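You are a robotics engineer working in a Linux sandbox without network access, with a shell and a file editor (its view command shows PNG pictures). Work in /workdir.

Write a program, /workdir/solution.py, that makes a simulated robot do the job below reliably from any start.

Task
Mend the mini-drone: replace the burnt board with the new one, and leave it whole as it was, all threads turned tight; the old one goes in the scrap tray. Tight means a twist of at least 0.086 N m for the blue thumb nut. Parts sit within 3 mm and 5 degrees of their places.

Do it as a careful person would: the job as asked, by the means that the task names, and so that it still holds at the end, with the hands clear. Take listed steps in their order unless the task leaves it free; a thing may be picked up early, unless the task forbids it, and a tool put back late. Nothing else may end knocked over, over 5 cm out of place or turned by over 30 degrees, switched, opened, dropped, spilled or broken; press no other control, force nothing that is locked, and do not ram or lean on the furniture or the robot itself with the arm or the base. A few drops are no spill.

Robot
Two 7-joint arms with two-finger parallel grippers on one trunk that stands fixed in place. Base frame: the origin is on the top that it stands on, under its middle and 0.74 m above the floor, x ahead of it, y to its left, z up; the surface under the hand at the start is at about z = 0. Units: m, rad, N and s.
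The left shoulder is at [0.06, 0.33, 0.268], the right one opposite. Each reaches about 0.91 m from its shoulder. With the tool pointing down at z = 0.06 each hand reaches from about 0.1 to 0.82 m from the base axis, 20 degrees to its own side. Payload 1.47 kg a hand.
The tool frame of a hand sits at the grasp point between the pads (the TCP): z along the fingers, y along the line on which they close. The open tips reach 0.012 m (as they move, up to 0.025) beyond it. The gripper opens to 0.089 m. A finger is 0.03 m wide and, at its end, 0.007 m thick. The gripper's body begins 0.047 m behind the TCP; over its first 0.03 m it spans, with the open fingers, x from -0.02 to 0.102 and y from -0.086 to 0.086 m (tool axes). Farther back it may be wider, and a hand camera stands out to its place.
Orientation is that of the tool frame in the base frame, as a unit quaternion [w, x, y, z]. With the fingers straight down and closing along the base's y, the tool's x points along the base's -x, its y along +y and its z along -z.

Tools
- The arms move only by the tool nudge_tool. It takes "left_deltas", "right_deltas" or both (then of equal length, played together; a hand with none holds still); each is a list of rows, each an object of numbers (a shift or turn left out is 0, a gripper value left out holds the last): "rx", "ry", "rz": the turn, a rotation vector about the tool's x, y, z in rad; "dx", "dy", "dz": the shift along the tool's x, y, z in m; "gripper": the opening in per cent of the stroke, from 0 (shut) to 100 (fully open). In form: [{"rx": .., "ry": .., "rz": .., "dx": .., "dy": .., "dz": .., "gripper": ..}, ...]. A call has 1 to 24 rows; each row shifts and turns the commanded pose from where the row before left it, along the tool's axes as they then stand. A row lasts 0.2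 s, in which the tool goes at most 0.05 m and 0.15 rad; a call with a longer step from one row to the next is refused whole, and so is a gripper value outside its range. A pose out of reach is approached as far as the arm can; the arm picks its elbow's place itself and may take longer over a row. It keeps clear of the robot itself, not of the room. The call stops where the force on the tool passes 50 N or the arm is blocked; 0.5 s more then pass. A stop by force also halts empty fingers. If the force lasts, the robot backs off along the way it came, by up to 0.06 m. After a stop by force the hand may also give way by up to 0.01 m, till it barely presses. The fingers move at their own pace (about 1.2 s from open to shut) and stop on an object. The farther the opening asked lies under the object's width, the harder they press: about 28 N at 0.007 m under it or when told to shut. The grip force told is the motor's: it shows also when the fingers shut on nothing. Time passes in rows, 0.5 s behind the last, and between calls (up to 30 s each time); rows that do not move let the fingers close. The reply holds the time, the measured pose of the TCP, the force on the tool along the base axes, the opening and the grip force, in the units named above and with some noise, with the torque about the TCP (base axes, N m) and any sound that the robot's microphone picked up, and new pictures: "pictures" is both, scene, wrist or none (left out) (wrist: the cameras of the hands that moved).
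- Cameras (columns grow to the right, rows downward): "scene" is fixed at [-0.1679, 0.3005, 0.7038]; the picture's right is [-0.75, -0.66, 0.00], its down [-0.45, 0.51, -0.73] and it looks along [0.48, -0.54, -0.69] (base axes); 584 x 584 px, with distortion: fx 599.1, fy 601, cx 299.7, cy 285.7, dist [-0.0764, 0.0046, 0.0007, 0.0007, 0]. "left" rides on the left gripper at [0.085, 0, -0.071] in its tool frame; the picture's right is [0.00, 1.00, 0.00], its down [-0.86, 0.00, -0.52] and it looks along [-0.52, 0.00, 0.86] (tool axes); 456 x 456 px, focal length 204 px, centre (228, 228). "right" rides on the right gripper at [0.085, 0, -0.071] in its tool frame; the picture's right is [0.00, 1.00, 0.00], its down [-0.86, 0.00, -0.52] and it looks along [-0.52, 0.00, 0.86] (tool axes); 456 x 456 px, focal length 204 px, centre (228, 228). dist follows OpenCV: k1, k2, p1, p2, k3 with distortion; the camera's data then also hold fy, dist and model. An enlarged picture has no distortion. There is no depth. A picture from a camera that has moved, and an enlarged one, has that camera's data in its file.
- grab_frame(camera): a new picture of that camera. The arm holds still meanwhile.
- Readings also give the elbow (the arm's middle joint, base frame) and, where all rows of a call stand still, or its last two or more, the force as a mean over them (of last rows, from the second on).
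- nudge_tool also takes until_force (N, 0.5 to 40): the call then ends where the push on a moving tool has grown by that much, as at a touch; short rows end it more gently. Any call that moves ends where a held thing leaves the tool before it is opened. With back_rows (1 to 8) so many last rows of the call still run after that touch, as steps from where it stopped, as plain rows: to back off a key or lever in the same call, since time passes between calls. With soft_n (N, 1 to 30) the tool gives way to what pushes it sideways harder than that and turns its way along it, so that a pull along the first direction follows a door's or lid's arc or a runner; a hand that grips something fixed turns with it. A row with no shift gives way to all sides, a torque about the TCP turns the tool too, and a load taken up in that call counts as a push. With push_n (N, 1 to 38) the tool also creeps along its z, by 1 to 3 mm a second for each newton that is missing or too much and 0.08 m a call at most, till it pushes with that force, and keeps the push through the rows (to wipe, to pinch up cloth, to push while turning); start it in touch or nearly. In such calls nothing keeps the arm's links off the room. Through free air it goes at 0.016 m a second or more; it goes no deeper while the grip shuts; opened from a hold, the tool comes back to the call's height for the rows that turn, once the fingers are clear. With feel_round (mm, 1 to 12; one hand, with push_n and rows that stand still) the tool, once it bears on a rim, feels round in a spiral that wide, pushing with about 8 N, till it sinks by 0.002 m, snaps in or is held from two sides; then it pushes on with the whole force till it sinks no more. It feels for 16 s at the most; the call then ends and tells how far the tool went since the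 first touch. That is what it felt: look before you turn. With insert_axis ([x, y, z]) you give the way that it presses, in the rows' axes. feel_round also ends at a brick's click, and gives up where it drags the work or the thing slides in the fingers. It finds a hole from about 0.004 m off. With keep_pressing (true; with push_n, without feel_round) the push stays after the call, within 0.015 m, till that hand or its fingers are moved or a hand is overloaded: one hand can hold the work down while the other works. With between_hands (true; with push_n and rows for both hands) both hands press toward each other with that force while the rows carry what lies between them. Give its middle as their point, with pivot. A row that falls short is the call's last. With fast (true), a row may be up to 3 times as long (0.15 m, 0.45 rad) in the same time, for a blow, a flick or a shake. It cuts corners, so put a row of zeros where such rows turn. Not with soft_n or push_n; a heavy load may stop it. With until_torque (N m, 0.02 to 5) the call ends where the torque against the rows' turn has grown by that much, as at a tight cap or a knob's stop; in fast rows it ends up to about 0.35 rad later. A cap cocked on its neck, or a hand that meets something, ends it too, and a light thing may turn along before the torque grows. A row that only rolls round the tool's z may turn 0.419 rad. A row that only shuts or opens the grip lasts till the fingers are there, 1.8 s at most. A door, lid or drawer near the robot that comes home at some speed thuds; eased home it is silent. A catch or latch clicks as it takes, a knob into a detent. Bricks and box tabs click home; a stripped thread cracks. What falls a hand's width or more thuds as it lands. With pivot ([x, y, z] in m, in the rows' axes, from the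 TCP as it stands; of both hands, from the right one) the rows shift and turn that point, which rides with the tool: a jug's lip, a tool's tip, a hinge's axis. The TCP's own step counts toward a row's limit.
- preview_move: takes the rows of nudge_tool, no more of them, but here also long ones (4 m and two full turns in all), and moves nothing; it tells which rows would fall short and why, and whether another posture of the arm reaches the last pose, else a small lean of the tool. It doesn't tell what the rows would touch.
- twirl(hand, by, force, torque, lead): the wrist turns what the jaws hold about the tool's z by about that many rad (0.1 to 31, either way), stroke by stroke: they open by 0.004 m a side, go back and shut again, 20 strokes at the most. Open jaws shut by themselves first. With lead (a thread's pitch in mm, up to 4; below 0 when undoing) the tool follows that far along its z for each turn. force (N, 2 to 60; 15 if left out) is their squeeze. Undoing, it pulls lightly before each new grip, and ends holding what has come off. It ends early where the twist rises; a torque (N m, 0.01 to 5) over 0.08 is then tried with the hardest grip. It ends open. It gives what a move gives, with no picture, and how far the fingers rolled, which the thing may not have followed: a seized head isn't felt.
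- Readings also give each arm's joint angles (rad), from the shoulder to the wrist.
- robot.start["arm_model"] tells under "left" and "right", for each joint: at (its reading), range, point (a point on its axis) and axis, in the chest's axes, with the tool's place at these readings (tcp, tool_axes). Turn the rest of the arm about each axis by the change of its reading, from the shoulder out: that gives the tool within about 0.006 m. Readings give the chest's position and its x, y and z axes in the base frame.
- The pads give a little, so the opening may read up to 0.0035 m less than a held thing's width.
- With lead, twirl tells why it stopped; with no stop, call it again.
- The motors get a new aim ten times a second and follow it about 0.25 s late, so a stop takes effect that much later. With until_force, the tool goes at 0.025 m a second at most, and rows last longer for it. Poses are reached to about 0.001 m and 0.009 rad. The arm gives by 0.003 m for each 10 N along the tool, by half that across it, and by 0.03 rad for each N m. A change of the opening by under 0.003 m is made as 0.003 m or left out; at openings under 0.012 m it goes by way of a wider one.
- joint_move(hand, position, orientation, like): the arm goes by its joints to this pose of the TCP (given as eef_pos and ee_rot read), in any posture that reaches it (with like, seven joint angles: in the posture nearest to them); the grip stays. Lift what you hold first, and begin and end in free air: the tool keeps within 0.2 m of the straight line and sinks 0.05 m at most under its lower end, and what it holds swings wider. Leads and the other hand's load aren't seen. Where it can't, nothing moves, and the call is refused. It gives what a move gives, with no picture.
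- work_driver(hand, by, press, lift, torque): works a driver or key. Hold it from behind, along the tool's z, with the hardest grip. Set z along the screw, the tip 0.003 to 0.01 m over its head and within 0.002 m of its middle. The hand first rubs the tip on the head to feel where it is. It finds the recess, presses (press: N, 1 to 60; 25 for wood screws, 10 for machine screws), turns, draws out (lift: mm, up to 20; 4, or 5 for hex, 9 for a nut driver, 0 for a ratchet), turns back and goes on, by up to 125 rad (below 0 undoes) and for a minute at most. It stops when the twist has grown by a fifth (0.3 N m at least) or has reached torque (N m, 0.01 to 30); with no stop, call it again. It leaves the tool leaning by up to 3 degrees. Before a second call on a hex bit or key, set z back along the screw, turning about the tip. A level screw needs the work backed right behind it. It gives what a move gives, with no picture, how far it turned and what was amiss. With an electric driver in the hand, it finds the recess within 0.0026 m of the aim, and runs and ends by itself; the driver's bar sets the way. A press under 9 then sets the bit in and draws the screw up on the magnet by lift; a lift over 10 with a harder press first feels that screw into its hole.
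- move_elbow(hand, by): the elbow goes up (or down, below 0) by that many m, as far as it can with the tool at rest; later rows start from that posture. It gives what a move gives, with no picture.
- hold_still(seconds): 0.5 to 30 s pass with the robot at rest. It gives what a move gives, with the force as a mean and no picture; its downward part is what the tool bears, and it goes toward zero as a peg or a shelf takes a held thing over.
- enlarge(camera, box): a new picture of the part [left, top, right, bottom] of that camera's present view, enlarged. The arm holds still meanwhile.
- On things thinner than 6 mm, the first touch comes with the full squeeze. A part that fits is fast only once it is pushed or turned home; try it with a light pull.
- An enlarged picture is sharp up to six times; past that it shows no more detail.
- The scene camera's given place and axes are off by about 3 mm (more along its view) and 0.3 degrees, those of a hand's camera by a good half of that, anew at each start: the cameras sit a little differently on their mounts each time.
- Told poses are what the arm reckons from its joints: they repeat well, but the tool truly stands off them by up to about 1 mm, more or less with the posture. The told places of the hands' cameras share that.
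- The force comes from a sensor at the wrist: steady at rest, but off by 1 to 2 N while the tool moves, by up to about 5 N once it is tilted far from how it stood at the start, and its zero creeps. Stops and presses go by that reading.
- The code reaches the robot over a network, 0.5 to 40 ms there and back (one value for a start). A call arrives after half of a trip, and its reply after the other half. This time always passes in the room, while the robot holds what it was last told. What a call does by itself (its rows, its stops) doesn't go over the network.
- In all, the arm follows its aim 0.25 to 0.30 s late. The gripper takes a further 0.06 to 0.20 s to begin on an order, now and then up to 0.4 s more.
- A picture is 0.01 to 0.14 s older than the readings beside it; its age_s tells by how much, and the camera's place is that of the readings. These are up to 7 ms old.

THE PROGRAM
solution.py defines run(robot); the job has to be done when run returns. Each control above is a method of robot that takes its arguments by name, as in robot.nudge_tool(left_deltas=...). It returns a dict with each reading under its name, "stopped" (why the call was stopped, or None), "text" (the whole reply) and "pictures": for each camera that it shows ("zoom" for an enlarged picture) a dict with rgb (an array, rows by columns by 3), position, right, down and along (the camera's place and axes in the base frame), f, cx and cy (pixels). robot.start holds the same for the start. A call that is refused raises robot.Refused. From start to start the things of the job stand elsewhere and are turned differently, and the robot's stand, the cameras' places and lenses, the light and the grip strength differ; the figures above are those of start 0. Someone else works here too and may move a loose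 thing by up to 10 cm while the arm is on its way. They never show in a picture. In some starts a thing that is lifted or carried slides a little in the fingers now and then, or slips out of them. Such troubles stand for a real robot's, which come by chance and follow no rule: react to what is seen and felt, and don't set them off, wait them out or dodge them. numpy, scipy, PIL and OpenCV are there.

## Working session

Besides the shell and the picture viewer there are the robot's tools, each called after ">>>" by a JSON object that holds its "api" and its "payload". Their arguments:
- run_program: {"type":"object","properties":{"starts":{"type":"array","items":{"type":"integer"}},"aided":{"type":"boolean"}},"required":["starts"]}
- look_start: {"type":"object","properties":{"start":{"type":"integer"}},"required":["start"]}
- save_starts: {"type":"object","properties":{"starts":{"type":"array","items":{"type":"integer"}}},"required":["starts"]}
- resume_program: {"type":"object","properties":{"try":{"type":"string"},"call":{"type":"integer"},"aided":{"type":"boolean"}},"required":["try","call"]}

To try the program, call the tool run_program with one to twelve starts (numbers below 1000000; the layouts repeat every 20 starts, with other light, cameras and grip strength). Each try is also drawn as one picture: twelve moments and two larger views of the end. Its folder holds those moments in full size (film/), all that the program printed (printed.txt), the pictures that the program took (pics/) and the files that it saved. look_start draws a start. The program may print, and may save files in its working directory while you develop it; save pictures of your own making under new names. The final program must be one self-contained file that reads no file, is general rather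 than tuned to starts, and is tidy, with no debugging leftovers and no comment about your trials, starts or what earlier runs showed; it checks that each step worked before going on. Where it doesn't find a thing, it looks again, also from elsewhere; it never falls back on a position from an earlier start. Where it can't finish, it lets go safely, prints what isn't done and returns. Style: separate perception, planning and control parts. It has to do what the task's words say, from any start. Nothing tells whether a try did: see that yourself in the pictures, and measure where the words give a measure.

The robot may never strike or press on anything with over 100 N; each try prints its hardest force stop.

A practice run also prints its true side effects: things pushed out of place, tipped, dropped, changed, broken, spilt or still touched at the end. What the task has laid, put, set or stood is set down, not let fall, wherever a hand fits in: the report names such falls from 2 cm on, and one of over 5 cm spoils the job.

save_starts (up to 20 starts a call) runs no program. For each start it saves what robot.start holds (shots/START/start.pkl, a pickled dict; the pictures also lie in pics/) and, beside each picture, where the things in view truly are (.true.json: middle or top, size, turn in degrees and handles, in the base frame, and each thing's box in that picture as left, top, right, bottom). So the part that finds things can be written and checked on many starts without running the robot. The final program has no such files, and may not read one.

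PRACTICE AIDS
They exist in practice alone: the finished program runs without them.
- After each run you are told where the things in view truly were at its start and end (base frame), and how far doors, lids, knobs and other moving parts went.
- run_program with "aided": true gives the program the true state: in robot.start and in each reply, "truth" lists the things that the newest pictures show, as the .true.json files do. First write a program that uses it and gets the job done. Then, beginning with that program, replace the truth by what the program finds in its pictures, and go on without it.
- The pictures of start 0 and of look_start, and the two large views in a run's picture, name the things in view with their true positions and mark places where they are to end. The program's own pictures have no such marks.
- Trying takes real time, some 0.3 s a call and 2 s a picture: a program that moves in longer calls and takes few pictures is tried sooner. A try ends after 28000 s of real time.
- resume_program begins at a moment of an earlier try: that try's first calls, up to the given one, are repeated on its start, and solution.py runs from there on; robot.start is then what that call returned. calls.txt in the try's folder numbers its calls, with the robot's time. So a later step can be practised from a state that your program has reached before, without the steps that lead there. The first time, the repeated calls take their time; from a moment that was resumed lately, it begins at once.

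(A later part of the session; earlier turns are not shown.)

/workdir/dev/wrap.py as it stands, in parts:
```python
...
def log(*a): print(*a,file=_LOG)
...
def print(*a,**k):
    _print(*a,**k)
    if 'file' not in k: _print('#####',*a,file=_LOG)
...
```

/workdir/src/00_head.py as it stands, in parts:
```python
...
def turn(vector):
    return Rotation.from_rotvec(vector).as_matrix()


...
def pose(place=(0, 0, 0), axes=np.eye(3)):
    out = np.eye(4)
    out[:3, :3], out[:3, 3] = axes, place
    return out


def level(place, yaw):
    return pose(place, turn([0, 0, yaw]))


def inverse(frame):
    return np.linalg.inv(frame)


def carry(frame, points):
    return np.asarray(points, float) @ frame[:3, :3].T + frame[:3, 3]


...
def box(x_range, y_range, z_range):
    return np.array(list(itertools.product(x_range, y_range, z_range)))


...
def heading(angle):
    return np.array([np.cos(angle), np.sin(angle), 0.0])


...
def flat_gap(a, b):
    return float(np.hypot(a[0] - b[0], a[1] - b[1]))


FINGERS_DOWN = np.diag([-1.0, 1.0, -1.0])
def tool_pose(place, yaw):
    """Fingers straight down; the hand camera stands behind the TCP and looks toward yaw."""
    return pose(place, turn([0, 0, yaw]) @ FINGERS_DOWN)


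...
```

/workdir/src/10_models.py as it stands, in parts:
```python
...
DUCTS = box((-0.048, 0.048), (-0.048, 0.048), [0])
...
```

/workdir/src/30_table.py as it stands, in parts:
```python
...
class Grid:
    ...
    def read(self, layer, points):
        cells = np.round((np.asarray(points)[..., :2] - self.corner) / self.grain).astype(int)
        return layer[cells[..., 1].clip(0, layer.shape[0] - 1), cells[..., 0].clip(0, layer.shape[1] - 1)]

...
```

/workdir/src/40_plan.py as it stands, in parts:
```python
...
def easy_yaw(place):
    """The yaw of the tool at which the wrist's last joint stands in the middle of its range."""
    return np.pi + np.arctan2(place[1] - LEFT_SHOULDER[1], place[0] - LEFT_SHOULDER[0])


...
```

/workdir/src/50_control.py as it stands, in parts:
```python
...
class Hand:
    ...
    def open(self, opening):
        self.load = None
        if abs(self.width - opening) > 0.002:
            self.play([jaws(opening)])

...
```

View /workdir/view/a.png

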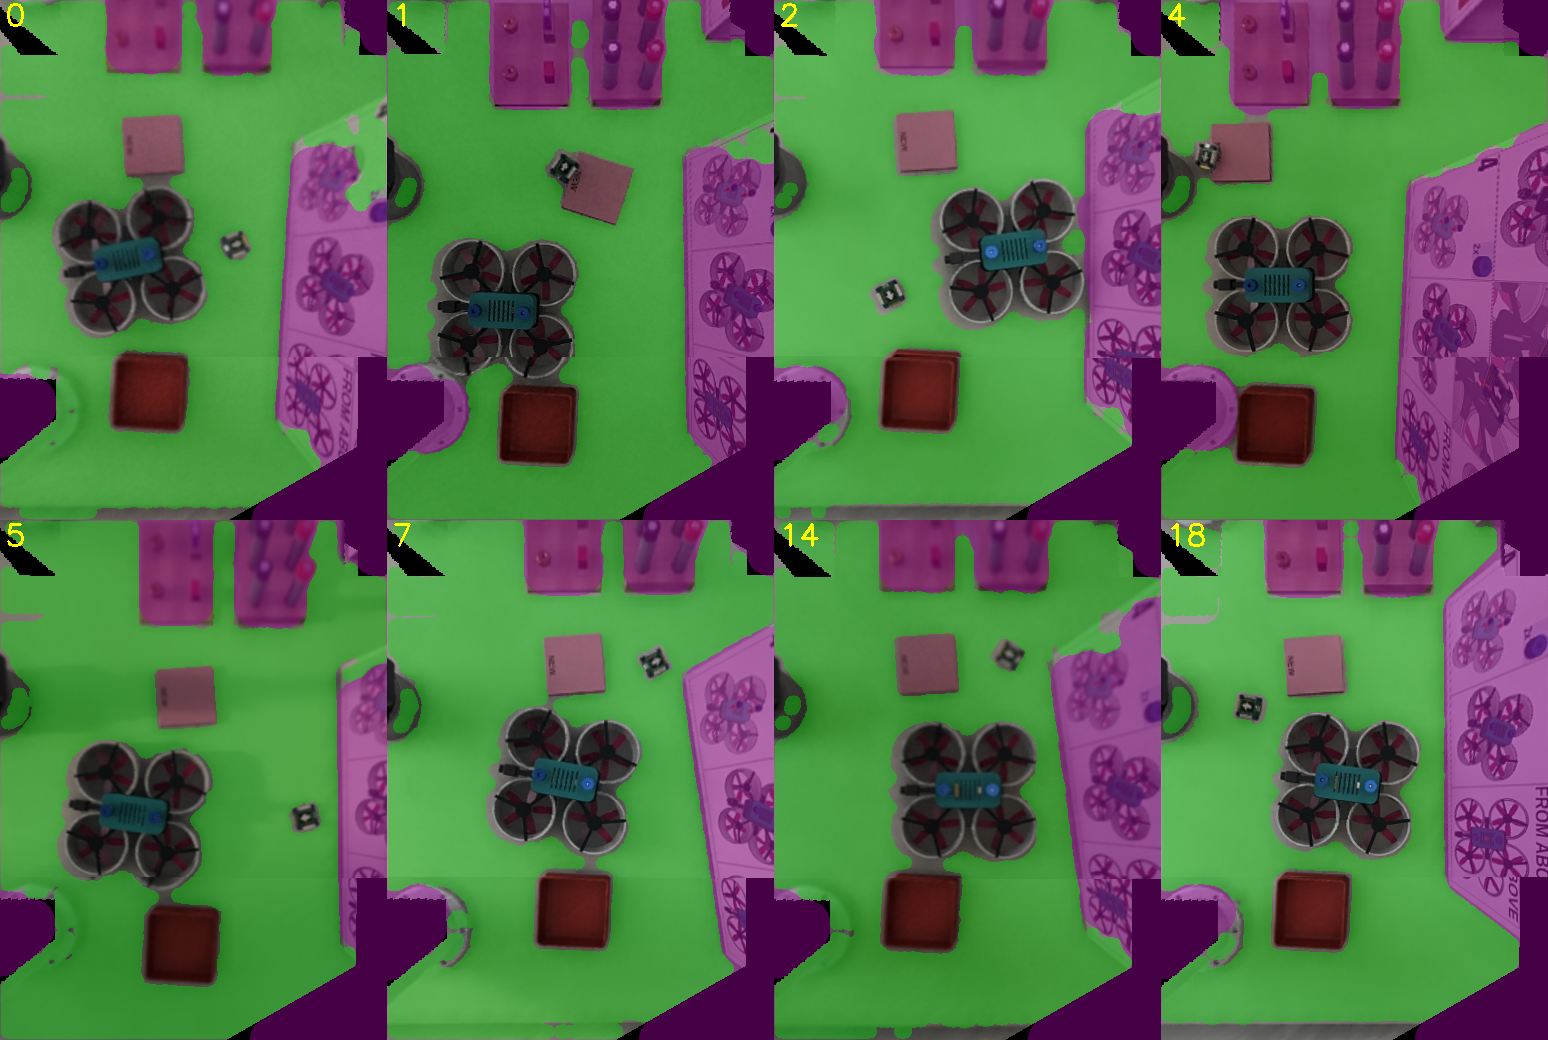

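```bash
cd /workdir && cat > dev/t1.py <<'EOF'
exec(open('/workdir/dev/lib.py').read())
for s in (0,1,2,3,5,10,16,17,18):
    out=[];seg=[];stops=0
    for l in open(f'/workdir/runs/019_start{s}/log.txt'):
        m=re.search(r"insert_axis': (\[.*?\])",l)
        if m and 'keep' in l: pass
        m=re.search(r"joint 0 .*'position': (\[.*?\])",l)
        if m: hover=np.array(eval(m.group(1)))
        m=re.search(r't=[\d.]+ (\[[^]]*\]) q7.*(\[[^]]*\]) (\[[^]]*\])\s*$',l)
        if m and eval(m.group(1))[2]<0.09:
            seg.append([np.array(eval(g)) for g in m.groups()]); stops+='torque grew' in l
        if 'truth ducted' in l: t=l.split(); D=level(np.array(eval(' '.join(t[3:6])))*[1,1,0],np.radians(float(t[6])-90)); 
        if l.startswith('#####') and seg and 'tighten' in l:
            L,R,_=seg[0]
            best=min(((flat_gap(duct+0.0384*heading(a)+ (turn([0,0,a+np.pi])@turn([0,-.65,0])@FINGERS_DOWN)@[-.015,0,-.024],hover),a) for duct in carry(D,DUCTS) for a in np.radians(np.arange(-130,41,10))))
            a=best[1]; other=pose(R,turn([0,0,a+np.pi])@turn([0,-.65,0])@FINGERS_DOWN)
            ds=[]
            for w in np.linspace(-2.6,2.6,53):
                p=carry(inverse(other)@tool_pose(L,easy_yaw(L)+w),box((.102,),(-.03,0,.03),(-.047,-.08)))
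                ds.append(np.hypot(np.hypot(p[:,0],p[:,1]),np.maximum(0,p[:,2]+.077)).min())
            ds=np.array(ds); out.append(f"toward {np.degrees(a):.0f} d{ds.min()*1e3:.0f} at {np.linspace(-2.6,2.6,53)[ds.argmin()]:.1f} stops{stops}")
        if l.startswith('#####'): seg=[];stops=0
    print(s,' | '.join(out))
EOF
python dev/t1.py
```

```text
0 toward -60 d63 at 0.4 stops2 | toward -60 d34 at -0.1 stops4
1 toward -50 d72 at 0.4 stops2 | toward -50 d33 at 0.0 stops5
2 toward -80 d33 at -0.2 stops4 | toward -90 d34 at -0.8 stops4
3 toward -70 d62 at 0.7 stops2 | toward -70 d34 at 0.2 stops4
5 toward -60 d71 at 0.2 stops2 | toward -60 d34 at -0.2 stops4
10 toward -60 d63 at 0.3 stops2 | toward -60 d37 at -0.2 stops2
16 toward -60 d65 at 0.8 stops2 | toward -60 d36 at -0.2 stops4
17 toward -50 d69 at 0.5 stops2 | toward -50 d34 at 0.6 stops5
18 toward -80 d61 at -0.1 stops2 | toward -80 d34 at 0.0 stops5
```

```bash
cd /workdir && wc -l src/*.py && cat src/00_head.py src/10_models.py
```

```text
  105 src/00_head.py
  235 src/10_models.py
  136 src/20_fit.py
  208 src/30_table.py
  232 src/40_plan.py
  231 src/50_control.py
  193 src/60_bench.py
  306 src/70_job.py
 1646 total
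"""Mend the mini-drone: swap its burnt board for the new one and close it up again.

The left hand does the work; the right one holds the drone down while the nuts are screwed on.

Parts of this file:
  geometry    rigid poses as 4 x 4 matrices
  models      shapes and sizes of the parts
  perception  colour maps of the table, and edge fits of the models in close pictures
  planning    arm postures, free places on the table and grasps
  control     guarded moves, grips and screwing strokes
  tracking    looking for the parts, and noting where they are
  job         the steps of the repair, each one checked before the next
"""
import collections
import itertools
import re

import cv2
import numpy as np
from scipy.spatial.transform import Rotation

MM = 1e-3


class Trouble(Exception):
    """The job can't be finished."""


class Setback(Trouble):
    """A step went wrong, and may be tried again."""


# ======================================================================================
# Geometry
# ======================================================================================

def turn(vector):
    return Rotation.from_rotvec(vector).as_matrix()


def turn_vector(matrix):
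    return Rotation.from_matrix(matrix[:3, :3]).as_rotvec()


def pose(place=(0, 0, 0), axes=np.eye(3)):
    out = np.eye(4)
    out[:3, :3], out[:3, 3] = axes, place
    return out


def level(place, yaw):
    return pose(place, turn([0, 0, yaw]))


def inverse(frame):
    return np.linalg.inv(frame)


def carry(frame, points):
    return np.asarray(points, float) @ frame[:3, :3].T + frame[:3, 3]


def shifted(frame, by):
    return pose(frame[:3, 3] + by, frame[:3, :3])


def raised(frame, by):
    return shifted(frame, [0, 0, by])


def box(x_range, y_range, z_range):
    return np.array(list(itertools.product(x_range, y_range, z_range)))


def wrap(angle):
    return (angle + np.pi) % (2 * np.pi) - np.pi


def heading(angle):
    return np.array([np.cos(angle), np.sin(angle), 0.0])


def yaw_of(frame):
    return np.arctan2(frame[1, 0], frame[0, 0])


def tilt_of(frame):
    return np.arccos(np.clip(frame[2, 2], -1, 1))


def flat_gap(a, b):
    return float(np.hypot(a[0] - b[0], a[1] - b[1]))


FINGERS_DOWN = np.diag([-1.0, 1.0, -1.0])


def tool_pose(place, yaw):
    """Fingers straight down; the hand camera stands behind the TCP and looks toward yaw."""
    return pose(place, turn([0, 0, yaw]) @ FINGERS_DOWN)


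def tool_yaw(frame):
    return np.arctan2(-frame[0, 1], frame[1, 1])


# ======================================================================================
# Models (millimetres; origin in the middle of the underside, x toward the drone's nose)
# ======================================================================================

PLATE_Z = 0.033           # the drone's top plate above the table
STUD_X = 0.031            # the two studs, from the drone's middle
STUD_HEIGHT = 0.028
DUCTS = box((-0.048, 0.048), (-0.048, 0.048), [0])
DUCT_RADIUS, DUCT_HEIGHT = 0.045, 0.030
PAD_HEIGHT = 0.008
TRAY_FLOOR = 0.004
PITCH = 0.0007
THREAD_LEAD = PITCH / (2 * np.pi)       # per radian
THREAD_LENGTH = 0.004     # a loose nut rests this far above its seat

# Mixes of red, green and blue that are high on one side of an edge and low on the other.
LIGHT, TEAL, BLUE, GOLD, RED = range(5)
MIXES = np.array([[0.33, 0.34, 0.33], [-1.0, 1.4, -0.4], [0.0, -1.0, 1.0], [0.7, 0.3, -0.6], [1.0, -0.6, -0.4]],
                 np.float32)


def rectangle(x0, x1, y0, y1):
    return np.array([[x0, y0], [x1, y0], [x1, y1], [x0, y1]], float)


def disc(x, y, radius, corners=24):
    angle = np.arange(corners) * 2 * np.pi / corners
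    return np.c_[x + radius * np.cos(angle), y + radius * np.sin(angle)]


def rounded(half_x, half_y, radius):
    arcs = []
    for quarter, (sx, sy) in enumerate([(1, 1), (-1, 1), (-1, -1), (1, -1)]):
        angle = (quarter + np.linspace(0, 1, 7)) * np.pi / 2
        arcs.append(np.c_[sx * (half_x - radius) + radius * np.cos(angle),
                          sy * (half_y - radius) + radius * np.sin(angle)])
    return np.vstack(arcs)


def arrow(tail, neck, tip, shaft, head):
    return np.array([[tail, -shaft], [neck, -shaft], [neck, -head], [tip, 0],
                     [neck, head], [neck, shaft], [tail, shaft]], float)


class Model:
    """The edges of a part that a camera can find, and a plain painting of it from above.

    Each edge sample has a place, a tangent with the higher value of its colour mix on the
    left, and may be seen only from eyes that face (+1) or don't face (-1) its wall.
    """

    def __init__(self, name, size):
        self.name, self.size = name, np.array(size) * MM
        self.samples, self.posts, self.paints = [], [], []

    def edge(self, outline, z, mix, step=1.5, hole=False, facing=0):
        for a, b in zip(outline, np.roll(outline, -1, axis=0)):
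            length = np.linalg.norm(b - a)
            count = max(1, int(length / step + 0.01))
            along = (b - a) / length
            for point in a + np.outer((np.arange(count) + 0.5) / count, b - a):
                self.samples.append([*(point * MM), z * MM, *(-along if hole else along), 0, mix, facing])

    def wall(self, outline, bottom, top, mix, step=1.5):
        """The silhouette of an upright prism."""
        self.edge(outline, top, mix, step, facing=-1)
        self.edge(outline, bottom, mix, step, facing=1)

    def post(self, x, y, radius, bottom, top, mix):
        """The two sides of an upright cylinder."""
        self.posts.append((np.array([x, y]) * MM, radius * MM, np.arange(bottom, top, 1.0) * MM, mix))

    def paint(self, outline, colour):
        self.paints.append((outline * MM, colour))

    def edges_from(self, eye):
        """Places, tangents and mixes of the edges that an eye (in the part's frame) sees."""
        rows = np.array(self.samples).reshape(-1, 8)
        sight = eye - rows[:, :3]
        faces = (rows[:, 4] * sight[:, 0] - rows[:, 3] * sight[:, 1]) / np.linalg.norm(sight, axis=1)
        rows = [rows[(rows[:, 7] == 0) | (rows[:, 7] * faces > 0.03)]]
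        for middle, radius, heights, mix in self.posts:
            toward = eye[:2] - middle
            if np.linalg.norm(toward) > 0.25 * eye[2]:
                side = np.array([-toward[1], toward[0]]) / np.linalg.norm(toward)
                rows += [[[*(middle + sign * radius * side), z, 0, 0, sign, mix, 0] for z in heights]
                         for sign in (1, -1)]
        rows = np.vstack(rows)
        return rows[:, :3], rows[:, 3:6], rows[:, 6].astype(int)

    def picture(self, yaw, grain):
        """The painting turned by yaw, at grain metres a pixel, and its mask."""
        fine = 4
        half = int(max(np.linalg.norm(outline, axis=1).max() for outline, _ in self.paints) / grain) + 1
        canvas = np.zeros(((2 * half + 1) * fine,) * 2 + (4,), np.uint8)
        for outline, colour in self.paints:
            points = (outline @ turn([0, 0, yaw])[:2, :2].T / grain + half + 0.5) * fine - 0.5
            cv2.fillPoly(canvas, [np.round(points).astype(np.int32)], (*colour, 255))
        canvas = cv2.resize(canvas, (2 * half + 1,) * 2, interpolation=cv2.INTER_AREA).astype(np.float32)
        return canvas[..., :3], (canvas[..., 3] > 250).astype(np.float32)


class Turned(Model):
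    """A bored stack of cylinders, each (radius, bottom, top), that may be seen from any side."""

    def __init__(self, name, size, drums, bore, mix):
        super().__init__(name, size)
        self.drums, self.bore, self.mix = np.array(drums) * MM, bore * MM, mix

    @staticmethod
    def pierced(drum, eye, points):
        """Whether the lines from the eye through the points pass through the drum."""
        sight = points - eye
        ends = np.sort((drum[1:] - eye[2]) / (sight[:, 2:] + 1e-9), axis=1)
        nearest = np.clip(-sight[:, :2] @ eye[:2] / ((sight[:, :2] ** 2).sum(1) + 1e-12), *ends.T)
        return np.linalg.norm(eye[:2] + nearest[:, None] * sight[:, :2], axis=1) < drum[0] + 0.3 * MM

    def edges_from(self, eye):
        outward = np.c_[disc(0, 0, 1, 48), np.zeros(48)]
        around, across = np.cross([0, 0, 1], outward), np.cross([0, 0, 1], eye)
        distance, edges = np.linalg.norm(eye), []
        for index, (radius, bottom, top) in enumerate(self.drums):
            rows = []
            for z, facing in ((top, -1), (bottom, 1)):
                rim, above = radius * outward + [0, 0, z], np.sign(eye[2] - z)
                rows += list(np.c_[rim, above * around][facing * above * ((eye - rim) * outward).sum(1) > 0.03 * distance])
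            if np.linalg.norm(across) > 0.25 * distance:
                rows += [[*(sign * radius * across[:2] / np.linalg.norm(across)), z, 0, 0, sign]
                         for sign in (1, -1) for z in np.arange(bottom + 0.6 * MM, top, MM)]
            rows = np.array(rows).reshape(-1, 6)
            for other in np.delete(self.drums, index, axis=0):
                rows = rows[~self.pierced(other, eye, rows[:, :3])]
            edges.append(rows)
        z = self.size[2] * (eye[2] > 0)
        if abs(eye[2] - z) > 0.35 * distance:
            edges.append(np.c_[self.bore * outward + [0, 0, z], -np.sign(eye[2]) * around][::2])
        rows = np.vstack(edges)
        return rows[:, :3], rows[:, 3:], np.full(len(rows), self.mix)


def board_model():
    board = Model("board", (34, 34, 9))
    board.paint(rounded(17, 17, 3.5), (25, 70, 45))
    board.paint(rectangle(-6.5, 10.5, -7.5, 7.5), (30, 30, 36))
    board.paint(rectangle(-17, -11.2, -4.3, 4.3), (130, 130, 130))
    board.paint(rectangle(14.6, 17, -8.5, 8.5), (140, 125, 50))
    mark = arrow(-4.63, 1.2, 8.72, 2.08, 5.77)
    board.paint(mark, (195, 190, 180))
    board.edge(mark, 7.9, LIGHT, step=0.8)
    for side in (1, -1):
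        socket = rectangle(-8.82, 8.82, *sorted((side * 12.8, side * 17.28)))
        board.paint(socket, (185, 180, 165))
        board.wall(socket, 4.8, 8.7, LIGHT)
        for end in (1, -1):
            board.paint(disc(end * 12.75, side * 12.75, 3), (25, 55, 95))
            board.edge(disc(end * 12.75, side * 12.75, 3, 16), 8.8, BLUE, facing=-1)
            board.edge(disc(end * 12.75, side * 12.75, 1.42, 10), 8.8, BLUE, hole=True)
    for y in np.arange(-4, 5) * 1.98:
        board.edge(rectangle(14.77, 17.19, y - 0.66, y + 0.66), 4.8, GOLD, step=2)
    return board


def canopy_model(vents):
    canopy = Model("canopy", (84, 45, 20))
    canopy.wall(rounded(42.08, 22.55, 9), 0, 20, TEAL, step=3)
    for x in np.arange(-15, 16, 6) if vents else ():
        canopy.edge(rectangle(x - 1.2, x + 1.2, -14, 14), 20, TEAL, step=3, hole=True)
    return canopy


def tray_model():
    tray = Model("tray", (100, 100, 22))
    tray.wall(rounded(49.5, 49.5, 8), 0, 22, RED, step=4)
    return tray


def plate_model(bare):
    """The drone's top plate with its studs; the arrow on it shows only while it is bare."""
    plate = Model("plate", (91, 48, 28))
    plate.edge(rounded(45.3, 24, 9), 0, LIGHT, step=3, hole=True, facing=-1)
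    for end in (1, -1):
        plate.post(end * 31, 0, 2.14, 3, 25, LIGHT)
        plate.wall(disc(end * 31, 0, 2.1, 20), 0, 27, LIGHT)
    if bare:
        mark = arrow(-8.24, -1.02, 8.36, 2.61, 7.2)
        plate.paint(rectangle(-20, 20, -20, 20), (40, 42, 50))
        plate.paint(mark, (220, 220, 220))
        plate.edge(mark, 0.35, LIGHT, step=0.8)
    return plate


def drone_model():
    """The ducted frame as it looks from above, with or without what sits on its plate."""
    drone = Model("drone", (190, 190, 33))
    drone.paint(disc(0, 0, 70), (110, 105, 100))
    for x, y in rectangle(-48, 48, -48, 48):
        drone.paint(disc(x, y, 52), (150, 145, 135))
    drone.paint(rectangle(-8, 8, -55, 55), (55, 55, 58))
    for x, y in rectangle(-48, 48, -48, 48):
        drone.paint(disc(x, y, 47), (175, 172, 168))
        drone.paint(disc(x, y, 43), (105, 92, 90))
        drone.paint(disc(x, y, 32), (95, 58, 68))
        drone.paint(disc(x, y, 12), (28, 28, 32))
    drone.paint(rounded(45, 24, 9), (32, 48, 52))
    return drone


BOARD, TRAY, DRONE = board_model(), tray_model(), drone_model()
CANOPY, CANOPY_SHELL = canopy_model(vents=True), canopy_model(vents=False)
NUT = Turned("thumb nut", (16, 16, 12), [(8.06, 3.9, 11.35), (5.5, 0.3, 3.9)], 2.4, BLUE)
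PLATE, BARE_PLATE = plate_model(bare=False), plate_model(bare=True)


MOUNTED, HELD, ASIDE, ASTRAY, SCRAPPED = range(5)


class Part:
    """A part of the drone: how it is held, where it belongs and where it was last seen."""

    def __init__(self, name, model, tip_height=0.0, gap=0.0, entry=0.0, seat=(0, 0, 0), burnt=None, state=MOUNTED):
        self.name, self.model, self.burnt, self.state = name, model, burnt, state
        self.width = model.size[1]
        self.opening = self.width + gap
        self.tip_height = tip_height        # of the fingertips over its underside
        self.entry = entry                  # height over its seat at which it meets its pins or studs
        self.seat = level(seat, 0)          # in the frame of the drone's plate
        self.quarters = {NUT: np.arange(8) / 2, CANOPY: (0, 2)}.get(model, range(4))
        self.pose = None
        self.rise = 0.0                     # how far a nut stands up its thread
        self.tight = False

    @property
    def mounted(self):
        return self.state == MOUNTED
```

```bash
cd /workdir && cat src/20_fit.py src/30_table.py
```

```text
# ======================================================================================
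# Perception: pictures and edge fits
# ======================================================================================

class View:
    """A picture with its camera.

    mount corrects the told camera in its own axes.
    """

    def __init__(self, picture, mount=np.zeros(6)):
        self.rgb = np.asarray(picture["rgb"], np.float32)
        axes = np.array([picture["right"], picture["down"], picture["along"]], float).T
        self.told = pose(picture["position"], Rotation.from_matrix(axes).as_matrix())
        self.focal = np.array([picture["f"], picture.get("fy", picture["f"])])
        self.centre = np.array([picture["cx"], picture["cy"]]) - 0.5
        self.bend = picture.get("dist", (0, 0))[:2]
        self.mixed = cv2.GaussianBlur(self.rgb @ MIXES.T, (0, 0), 1.0)
        self.correct(mount)
        self.open = np.ones(self.rgb.shape[:2], np.uint8)

    def hide(self, boxes):
        """Leave out what lies behind these boxes, each given by its corners."""
        for corners in boxes:
            cv2.fillConvexPoly(self.open, cv2.convexHull(self.project(corners).clip(-1e4, 1e4).astype(np.int32)), 0)

    def correct(self, mount):
        self.mount = np.array(mount, float)
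        self.camera = self.told @ pose(mount[:3], turn(mount[3:]))
        self.eye = self.camera[:3, 3]

    def project(self, points):
        local = (points - self.eye) @ self.camera[:3, :3]
        flat = local[..., :2] / np.maximum(local[..., 2:], 1e-3)
        spread = np.minimum((flat ** 2).sum(-1, keepdims=True), 1.0)
        return flat * (1 + self.bend[0] * spread + self.bend[1] * spread ** 2) * self.focal + self.centre

    def grain_at(self, point):
        """Metres a pixel at that point."""
        return float((point - self.eye) @ self.camera[:3, 2] / self.focal[0])

    def shows(self, pixels):
        last = np.array(self.rgb.shape[1::-1]) - 1
        cells = np.round(pixels).clip(0, last).astype(int)
        return np.all((pixels > 1) & (pixels < last - 1), axis=-1) & (self.open[cells[..., 1], cells[..., 0]] > 0)


def find_edges(view, model, frame, reach):
    """Look across each model edge, up to reach metres to either side, for the picture's edge.

    Gives the samples in view, their normals in the picture, where along the normal
    the edge lies, and whether one was found.
    """
    points, tangents, mixes = model.edges_from(carry(inverse(frame), view.eye))
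    pixels = view.project(carry(frame, points))
    shown = view.shows(pixels)
    points, tangents, mixes, pixels = points[shown], tangents[shown], mixes[shown], pixels[shown]
    if len(points) == 0:
        return points, pixels, np.zeros(0), np.zeros(0, bool)
    along = view.project(carry(frame, points + 1e-4 * tangents)) - pixels
    along /= np.linalg.norm(along, axis=1, keepdims=True) + 1e-12
    outward = np.c_[-along[:, 1], along[:, 0]]
    span = max(2.0, reach / view.grain_at(frame[:3, 3]))
    offsets = np.arange(-np.ceil(span) - 2, np.ceil(span) + 2.1, 0.5)
    grid = (pixels[:, None] + offsets[None, :, None] * outward[:, None]).astype(np.float32)
    rows = np.arange(len(points))
    profile = cv2.remap(view.mixed, grid[..., 0], grid[..., 1], cv2.INTER_LINEAR,
                        borderMode=cv2.BORDER_REPLICATE)[rows, :, mixes]
    fall, offsets = profile[:, :-4] - profile[:, 4:], offsets[2:-2]
    peak = (fall[:, 1:-1] >= fall[:, :-2]) & (fall[:, 1:-1] > fall[:, 2:])
    best = 1 + np.argmax(peak * fall[:, 1:-1] * np.exp(-0.5 * (offsets[1:-1] / span) ** 2), axis=1)
    before, top, after = fall[rows, best - 1], fall[rows, best], fall[rows, best + 1]
    found = peak[rows, best - 1] & (top > 4)
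    for mix in set(mixes):
        found[mixes == mix] &= top[mixes == mix] > 0.2 * np.percentile(top[mixes == mix], 80)
    offset = offsets[best] + 0.25 * (after - before) / np.maximum(2 * top - before - after, 1e-6) * found
    return points, outward, (pixels * outward).sum(1) + offset, found


def edge_misses(view, frame, edges):
    """How far, in metres, the found edges lie from the model's."""
    points, outward, where, _ = edges
    return (where - (view.project(carry(frame, points)) * outward).sum(1)) * view.grain_at(frame[:3, 3])


def support(views, model, frame):
    """The share of the model's edges that the pictures bear out."""
    hits = []
    for view in views:
        edges = find_edges(view, model, frame, 0.8 * MM)
        near = max(0.25 * MM, 0.7 * view.grain_at(frame[:3, 3]))
        hits.append(edges[3] & (np.abs(edge_misses(view, frame, edges)) < near))
    hits = np.concatenate(hits)
    return hits.sum() / max(len(hits), 30)


# How far a fit may stray from its guess: along x, y and z, and turning about them.
FREE = np.array([0.02, 0.02, 0.01, 0.5, 0.5, 0.5])
LYING = np.array([0.02, 0.02, 0.003, 2e-4, 2e-4, 0.5])
AT_HEIGHT = np.array([0.02, 0.02, 2e-5, 2e-4, 2e-4, 0.5])
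IN_JAWS = np.array([0.002, 0.0005, 0.005, 0.002, 0.1, 0.005])      # in the tool's axes
MOUNT_SLACK = np.array([0.002, 0.002, 0.002, 0.003, 0.003, 0.003])


def fit(views, model, guess, slack=FREE, reach=2.5 * MM, axes=np.eye(3), with_mount=False):
    """Move the model from its guess till its edges lie on those in the pictures.

    With with_mount the hand camera's mount is corrected too. Gives the pose and its support.
    """
    def apply(values):
        if with_mount:
            for view in views:
                view.correct(values[6:])
        return pivot @ pose(values[:3], turn(values[3:6])) @ inverse(pivot) @ guess

    def misses(values):
        frame = apply(values)
        return np.concatenate([edge_misses(view, frame, found)[found[3]] for view, found in zip(views, edges)])

    pivot = pose(carry(guess, [0, 0, model.size[2] / 2]), axes)
    values = np.r_[np.zeros(6), views[0].mount] if with_mount else np.zeros(6)
    slack = np.r_[slack, MOUNT_SLACK] if with_mount else slack
    for span in np.geomspace(reach, 0.5 * MM, 7):
        edges = [find_edges(view, model, apply(values), span) for view in views]
        if sum(found[3].sum() for found in edges) < 12:
            return apply(values), 0.0
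        for _ in range(3):
            miss = misses(values)
            slope = np.array([misses(values + step) - miss for step in 1e-6 * np.eye(len(values))]).T / 1e-6
            weight = 1 / (1 + (miss / (0.3 * span)) ** 2) ** 2 / (0.6 * span) ** 2
            values = values - np.linalg.solve(slope.T @ (weight[:, None] * slope) + np.diag(slack ** -2.0),
                                              slope.T @ (weight * miss) + values / slack ** 2)
    frame = apply(values)
    return frame, support(views, model, frame)


# ======================================================================================
# Perception: the table from above
# ======================================================================================

class Grid:
    """Square cells on a level plane; columns run along the base's x and rows along its y."""

    def __init__(self, x0, x1, y0, y1, grain):
        self.corner, self.grain = np.array([x0, y0]), grain
        self.x, self.y = np.meshgrid(np.arange(x0, x1, grain), np.arange(y0, y1, grain))

    def place(self, cell):
        return self.corner + np.asarray(cell) * self.grain

    def read(self, layer, points):
        cells = np.round((np.asarray(points)[..., :2] - self.corner) / self.grain).astype(int)
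        return layer[cells[..., 1].clip(0, layer.shape[0] - 1), cells[..., 0].clip(0, layer.shape[1] - 1)]

    def near(self, point, radius):
        return np.hypot(self.x - point[0], self.y - point[1]) < radius

    def under(self, frame, half_x, half_y):
        along, dx, dy = heading(yaw_of(frame)), self.x - frame[0, 3], self.y - frame[1, 3]
        return (np.abs(dx * along[0] + dy * along[1]) < half_x) & (np.abs(dy * along[0] - dx * along[1]) < half_y)

    def brush(self, width):
        return cv2.getStructuringElement(cv2.MORPH_ELLIPSE, (2 * round(width / self.grain / 2) + 1,) * 2)

    def depth_in(self, mask):
        return cv2.distanceTransform(mask.astype(np.uint8), cv2.DIST_L2, 5) * self.grain

    def flatten(self, view, z):
        """The picture laid onto the plane at height z, and the cells that it shows."""
        pixels = view.project(np.stack([self.x, self.y, np.full_like(self.x, z)], -1)).astype(np.float32)
        shrink = self.grain / view.grain_at(np.array([self.x.mean(), self.y.mean(), z]))
        rgb = cv2.GaussianBlur(view.rgb, (0, 0), 0.4 * shrink) if shrink > 1.5 else view.rgb
        rgb = cv2.remap(rgb, pixels[..., 0], pixels[..., 1], cv2.INTER_LINEAR, borderMode=cv2.BORDER_REPLICATE)
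        return rgb, view.shows(pixels)


TABLE = Grid(0.0, 0.58, -0.50, 0.28, 1.5 * MM)


def patch(point, half, grain=0.6 * MM):
    return Grid(point[0] - half, point[0] + half, point[1] - half, point[1] + half, grain)


def coloured(rgb, name):
    red, green, blue = np.moveaxis(rgb + 3, -1, 0)
    if name == "teal":
        return (green > 1.7 * red) & (blue > 0.75 * green) & (blue < 1.3 * green) & (green > 30)
    if name == "blue":
        return (blue > 1.45 * green) & (blue > 2 * red) & (blue > 45)
    if name == "green":
        return (green > 1.35 * red) & (green > 1.15 * blue) & (green > 20)
    if name == "red":
        return (red > 1.9 * green) & (blue < 1.25 * green) & (red > 40)
    if name == "pink":
        return (red > 1.25 * green) & (red < 2.1 * green) & (blue > 1.03 * green) & (green > 45)
    return (red > 1.5 * green) & (green > 1.25 * blue) & (red > 28)         # scorched brown


def blobs(grid, view, z, colour, least, most, gaps=0.005):
    """Patches of that colour and area on the plane z, as level poses with x along their length."""
    rgb, shown = grid.flatten(view, z)
    mask = (coloured(cv2.GaussianBlur(rgb, (0, 0), 0.7), colour) & shown).astype(np.uint8)
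    mask = cv2.morphologyEx(mask, cv2.MORPH_CLOSE, grid.brush(gaps))
    found = []
    for outline in cv2.findContours(mask, cv2.RETR_EXTERNAL, cv2.CHAIN_APPROX_NONE)[0]:
        area = (cv2.contourArea(cv2.convexHull(outline)) + len(outline) / 2) * grid.grain ** 2
        if least < area < most:
            middle, (wide, high), angle = cv2.minAreaRect(outline)
            score = 1 - abs(np.log(area / np.sqrt(least * most))) / np.log(most / least)
            found.append((score, level([*grid.place(middle), z], np.radians(angle + 90 * (high > wide)))))
    return sorted(found, key=lambda item: -item[0])


def likenesses(grid, view, z, model, where, step, count, full_turn=2 * np.pi):
    """The places on the plane z that look most like the model's painting, with their scores."""
    rgb, shown = grid.flatten(view, z)
    best, best_yaw = np.full(shown.shape, -1.0), np.zeros(shown.shape)
    for yaw in np.arange(0, full_turn - 1e-6, step):
        painting, mask = model.picture(yaw, grid.grain)
        mean = (painting * mask[..., None]).sum((0, 1)) / mask.sum()
        pattern = (painting - mean) * mask[..., None]
        agree = sum(cv2.filter2D(rgb[..., c], -1, pattern[..., c]) for c in range(3))
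        spread = cv2.filter2D((rgb ** 2).sum(-1), -1, mask) - (cv2.filter2D(rgb, -1, mask) ** 2).sum(-1) / mask.sum()
        score = agree / np.sqrt((pattern ** 2).sum() * (np.maximum(spread, 0) + 150 * mask.sum()))
        best_yaw[score > best] = yaw
        best = np.maximum(best, score)
    best[~(shown & where)] = -1
    found = []
    for _ in range(count):
        row, column = np.unravel_index(np.argmax(best), best.shape)
        place = grid.place((column, row))
        found.append((best[row, column], level([*place, z], best_yaw[row, column])))
        best[grid.near(place, 0.6 * model.size[0])] = -1
    return found


def sightings(grid, view, model, z, where=True):
    """Where a part that stands at height z may be, best first, as (score, pose)."""
    coarse = grid.grain > 1 * MM
    if model is CANOPY:
        found = blobs(grid, view, z + 0.01, "teal", 0.0022, 0.0075)
    elif model is NUT:
        found = blobs(grid, view, z + 0.007, "blue", 0.00009, 0.0006, gaps=0.003)
    elif model is DRONE:
        found = likenesses(grid, view, z + 0.028, model, where, np.radians(7.5), 2, np.pi)
    elif model is BOARD:
        found = likenesses(grid, view, z + 0.007, model, where, np.radians(15 if coarse else 10), 4 if coarse else 2)
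        if coarse:
            found += blobs(grid, view, z + 0.005, "green", 0.00025, 0.0025, gaps=0.015)
    else:
        found = likenesses(grid, view, z, model, where, np.radians(6), 1)
    where = np.broadcast_to(where, grid.x.shape)
    return [(score, level([*frame[:2, 3], z], yaw_of(frame))) for score, frame in found
            if score > 0.3 and grid.read(where, frame[:2, 3])]


def agreed(per_view, gap=0.02):
    """Sightings of several views merged; those that several views share come first."""
    merged = []
    for score, frame in sorted(sum(per_view, []), key=lambda item: -item[0]):
        same = [item for item in merged if flat_gap(item[1][:2, 3], frame[:2, 3]) < gap]
        if same:
            same[0][0] += score
        else:
            merged.append([score, frame])
    return sorted(merged, key=lambda item: -item[0])


def regions_with(mask, seeds):
    """The connected regions of the mask that hold any of the seed cells."""
    labels = cv2.connectedComponents(mask.astype(np.uint8))[1]
    return mask & np.isin(labels, labels[seeds & mask])


def bare_table(views, drone):
    """The cells that show plain table in every view that has them; blank paper farther off is left out."""
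    seen, taken = np.zeros((2,) + TABLE.x.shape, bool)
    for view in views:
        rgb, shown = TABLE.flatten(view, 0.0)
        rgb = cv2.GaussianBlur(rgb, (0, 0), 0.8) + 5
        light = rgb.mean(-1)
        tint = rgb / light[..., None]
        middle = shown & (TABLE.x < 0.4)
        if middle.sum() < 1000:
            continue
        stained = np.abs(tint - np.median(tint[middle], axis=0)).max(-1) > 0.11
        dark = light < 0.45 * np.median(light[middle])
        marked = np.abs(light / cv2.GaussianBlur(light, (0, 0), 2.5) - 1) > 0.055
        seen |= shown
        taken |= shown & (stained | dark | marked)
    taken = cv2.morphologyEx(taken.astype(np.uint8), cv2.MORPH_CLOSE, TABLE.brush(0.02))
    count, labels, stats, _ = cv2.connectedComponentsWithStats(taken)
    specks = stats[:, cv2.CC_STAT_AREA] * TABLE.grain ** 2 < 3e-5
    plain = (seen & ((taken == 0) | specks[labels])).astype(np.uint8)
    plain[[0, -1]] = plain[:, [0, -1]] = 0
    return regions_with(cv2.morphologyEx(plain, cv2.MORPH_OPEN, TABLE.brush(0.02)) > 0, TABLE.x < drone[0, 3] + 0.1)


def scorched_area(view, board):
    """Square metres of brown burn marks on a board."""
    grid = patch(board[:2, 3], 0.02, 0.3 * MM)
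    rgb, shown = grid.flatten(view, board[2, 3] + 0.007)
    brown = coloured(cv2.GaussianBlur(rgb, (0, 0), 1.0), "brown") & shown & grid.under(board, 0.013, 0.015)
    return cv2.morphologyEx(brown.astype(np.uint8), cv2.MORPH_OPEN, grid.brush(1.2 * MM)).sum() * grid.grain ** 2


def recognise(views, part, guess, slack):
    """The part's pose in close pictures of the place where it was guessed to be, or None."""
    model = part.model
    reach = 0.02 if model is NUT and part.mounted else 0.035 + 0.6 * model.size[0]
    seen = sightings(patch(guess[:2, 3], reach), views[0], model, guess[2, 3])
    for _, start in sorted(seen, key=lambda item: flat_gap(item[1][:2, 3], guess[:2, 3]) - 0.1 * item[0]):
        if model is NUT or model is CANOPY and np.cos(yaw_of(start) - yaw_of(guess)) < 0:
            start = level(start[:3, 3], yaw_of(guess) if model is NUT else yaw_of(start) + np.pi)
        if model is CANOPY:
            start = fit(views[:1], CANOPY_SHELL, start, AT_HEIGHT, reach=6 * MM)[0]
        frame, share = fit_in_depth(views, model, fit(views[:1], model, start, AT_HEIGHT)[0], slack)
        if share > 0.55 and (part.burnt is None or part.burnt == (scorched_area(views[0], frame) > 2e-5)):
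            return frame
    return None


def mount_from(views, frames):
    """The part's true place and the shift of the camera that explain where views at several yaws saw it."""
    yaws = [turn([0, 0, yaw_of(view.told)]) for view in views]
    terms = np.vstack([np.c_[np.eye(2), -yaw[:2, :2]] for yaw in yaws])
    x, y, across, along = np.linalg.lstsq(terms, np.ravel([frame[:2, 3] for frame in frames]), rcond=None)[0]
    return np.array([x, y]), np.r_[views[0].told[:3, :3].T @ yaws[0] @ [across, along, 0], 0, 0, 0]


def fit_in_depth(views, model, start, slack):
    """Fit a part whose height and tilt are open, from starts along the first camera's line of sight."""
    sight = views[0].eye - start[:3, 3]
    tilts = [(0, 0)] + [(0.3 * x, 0.3 * y) for x, y in rectangle(-0.7, 0.7, -0.7, 0.7) if slack is FREE and model is BOARD]
    best = start, 0.0
    for (about_x, about_y), rise in itertools.product(tilts, (0, 0.006, -0.006)):
        guess = shifted(start, sight * rise / sight[2]) @ pose(axes=turn([about_x, about_y, 0]))
        best = max(best, fit(views, model, guess, slack), key=lambda item: item[1])
        if not 0.12 < best[1] < 0.72:
            break
    frame, share = best
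    return (frame, share) if tilt_of(frame) > 0.05 else (level(frame[:3, 3], yaw_of(frame)), share)
```

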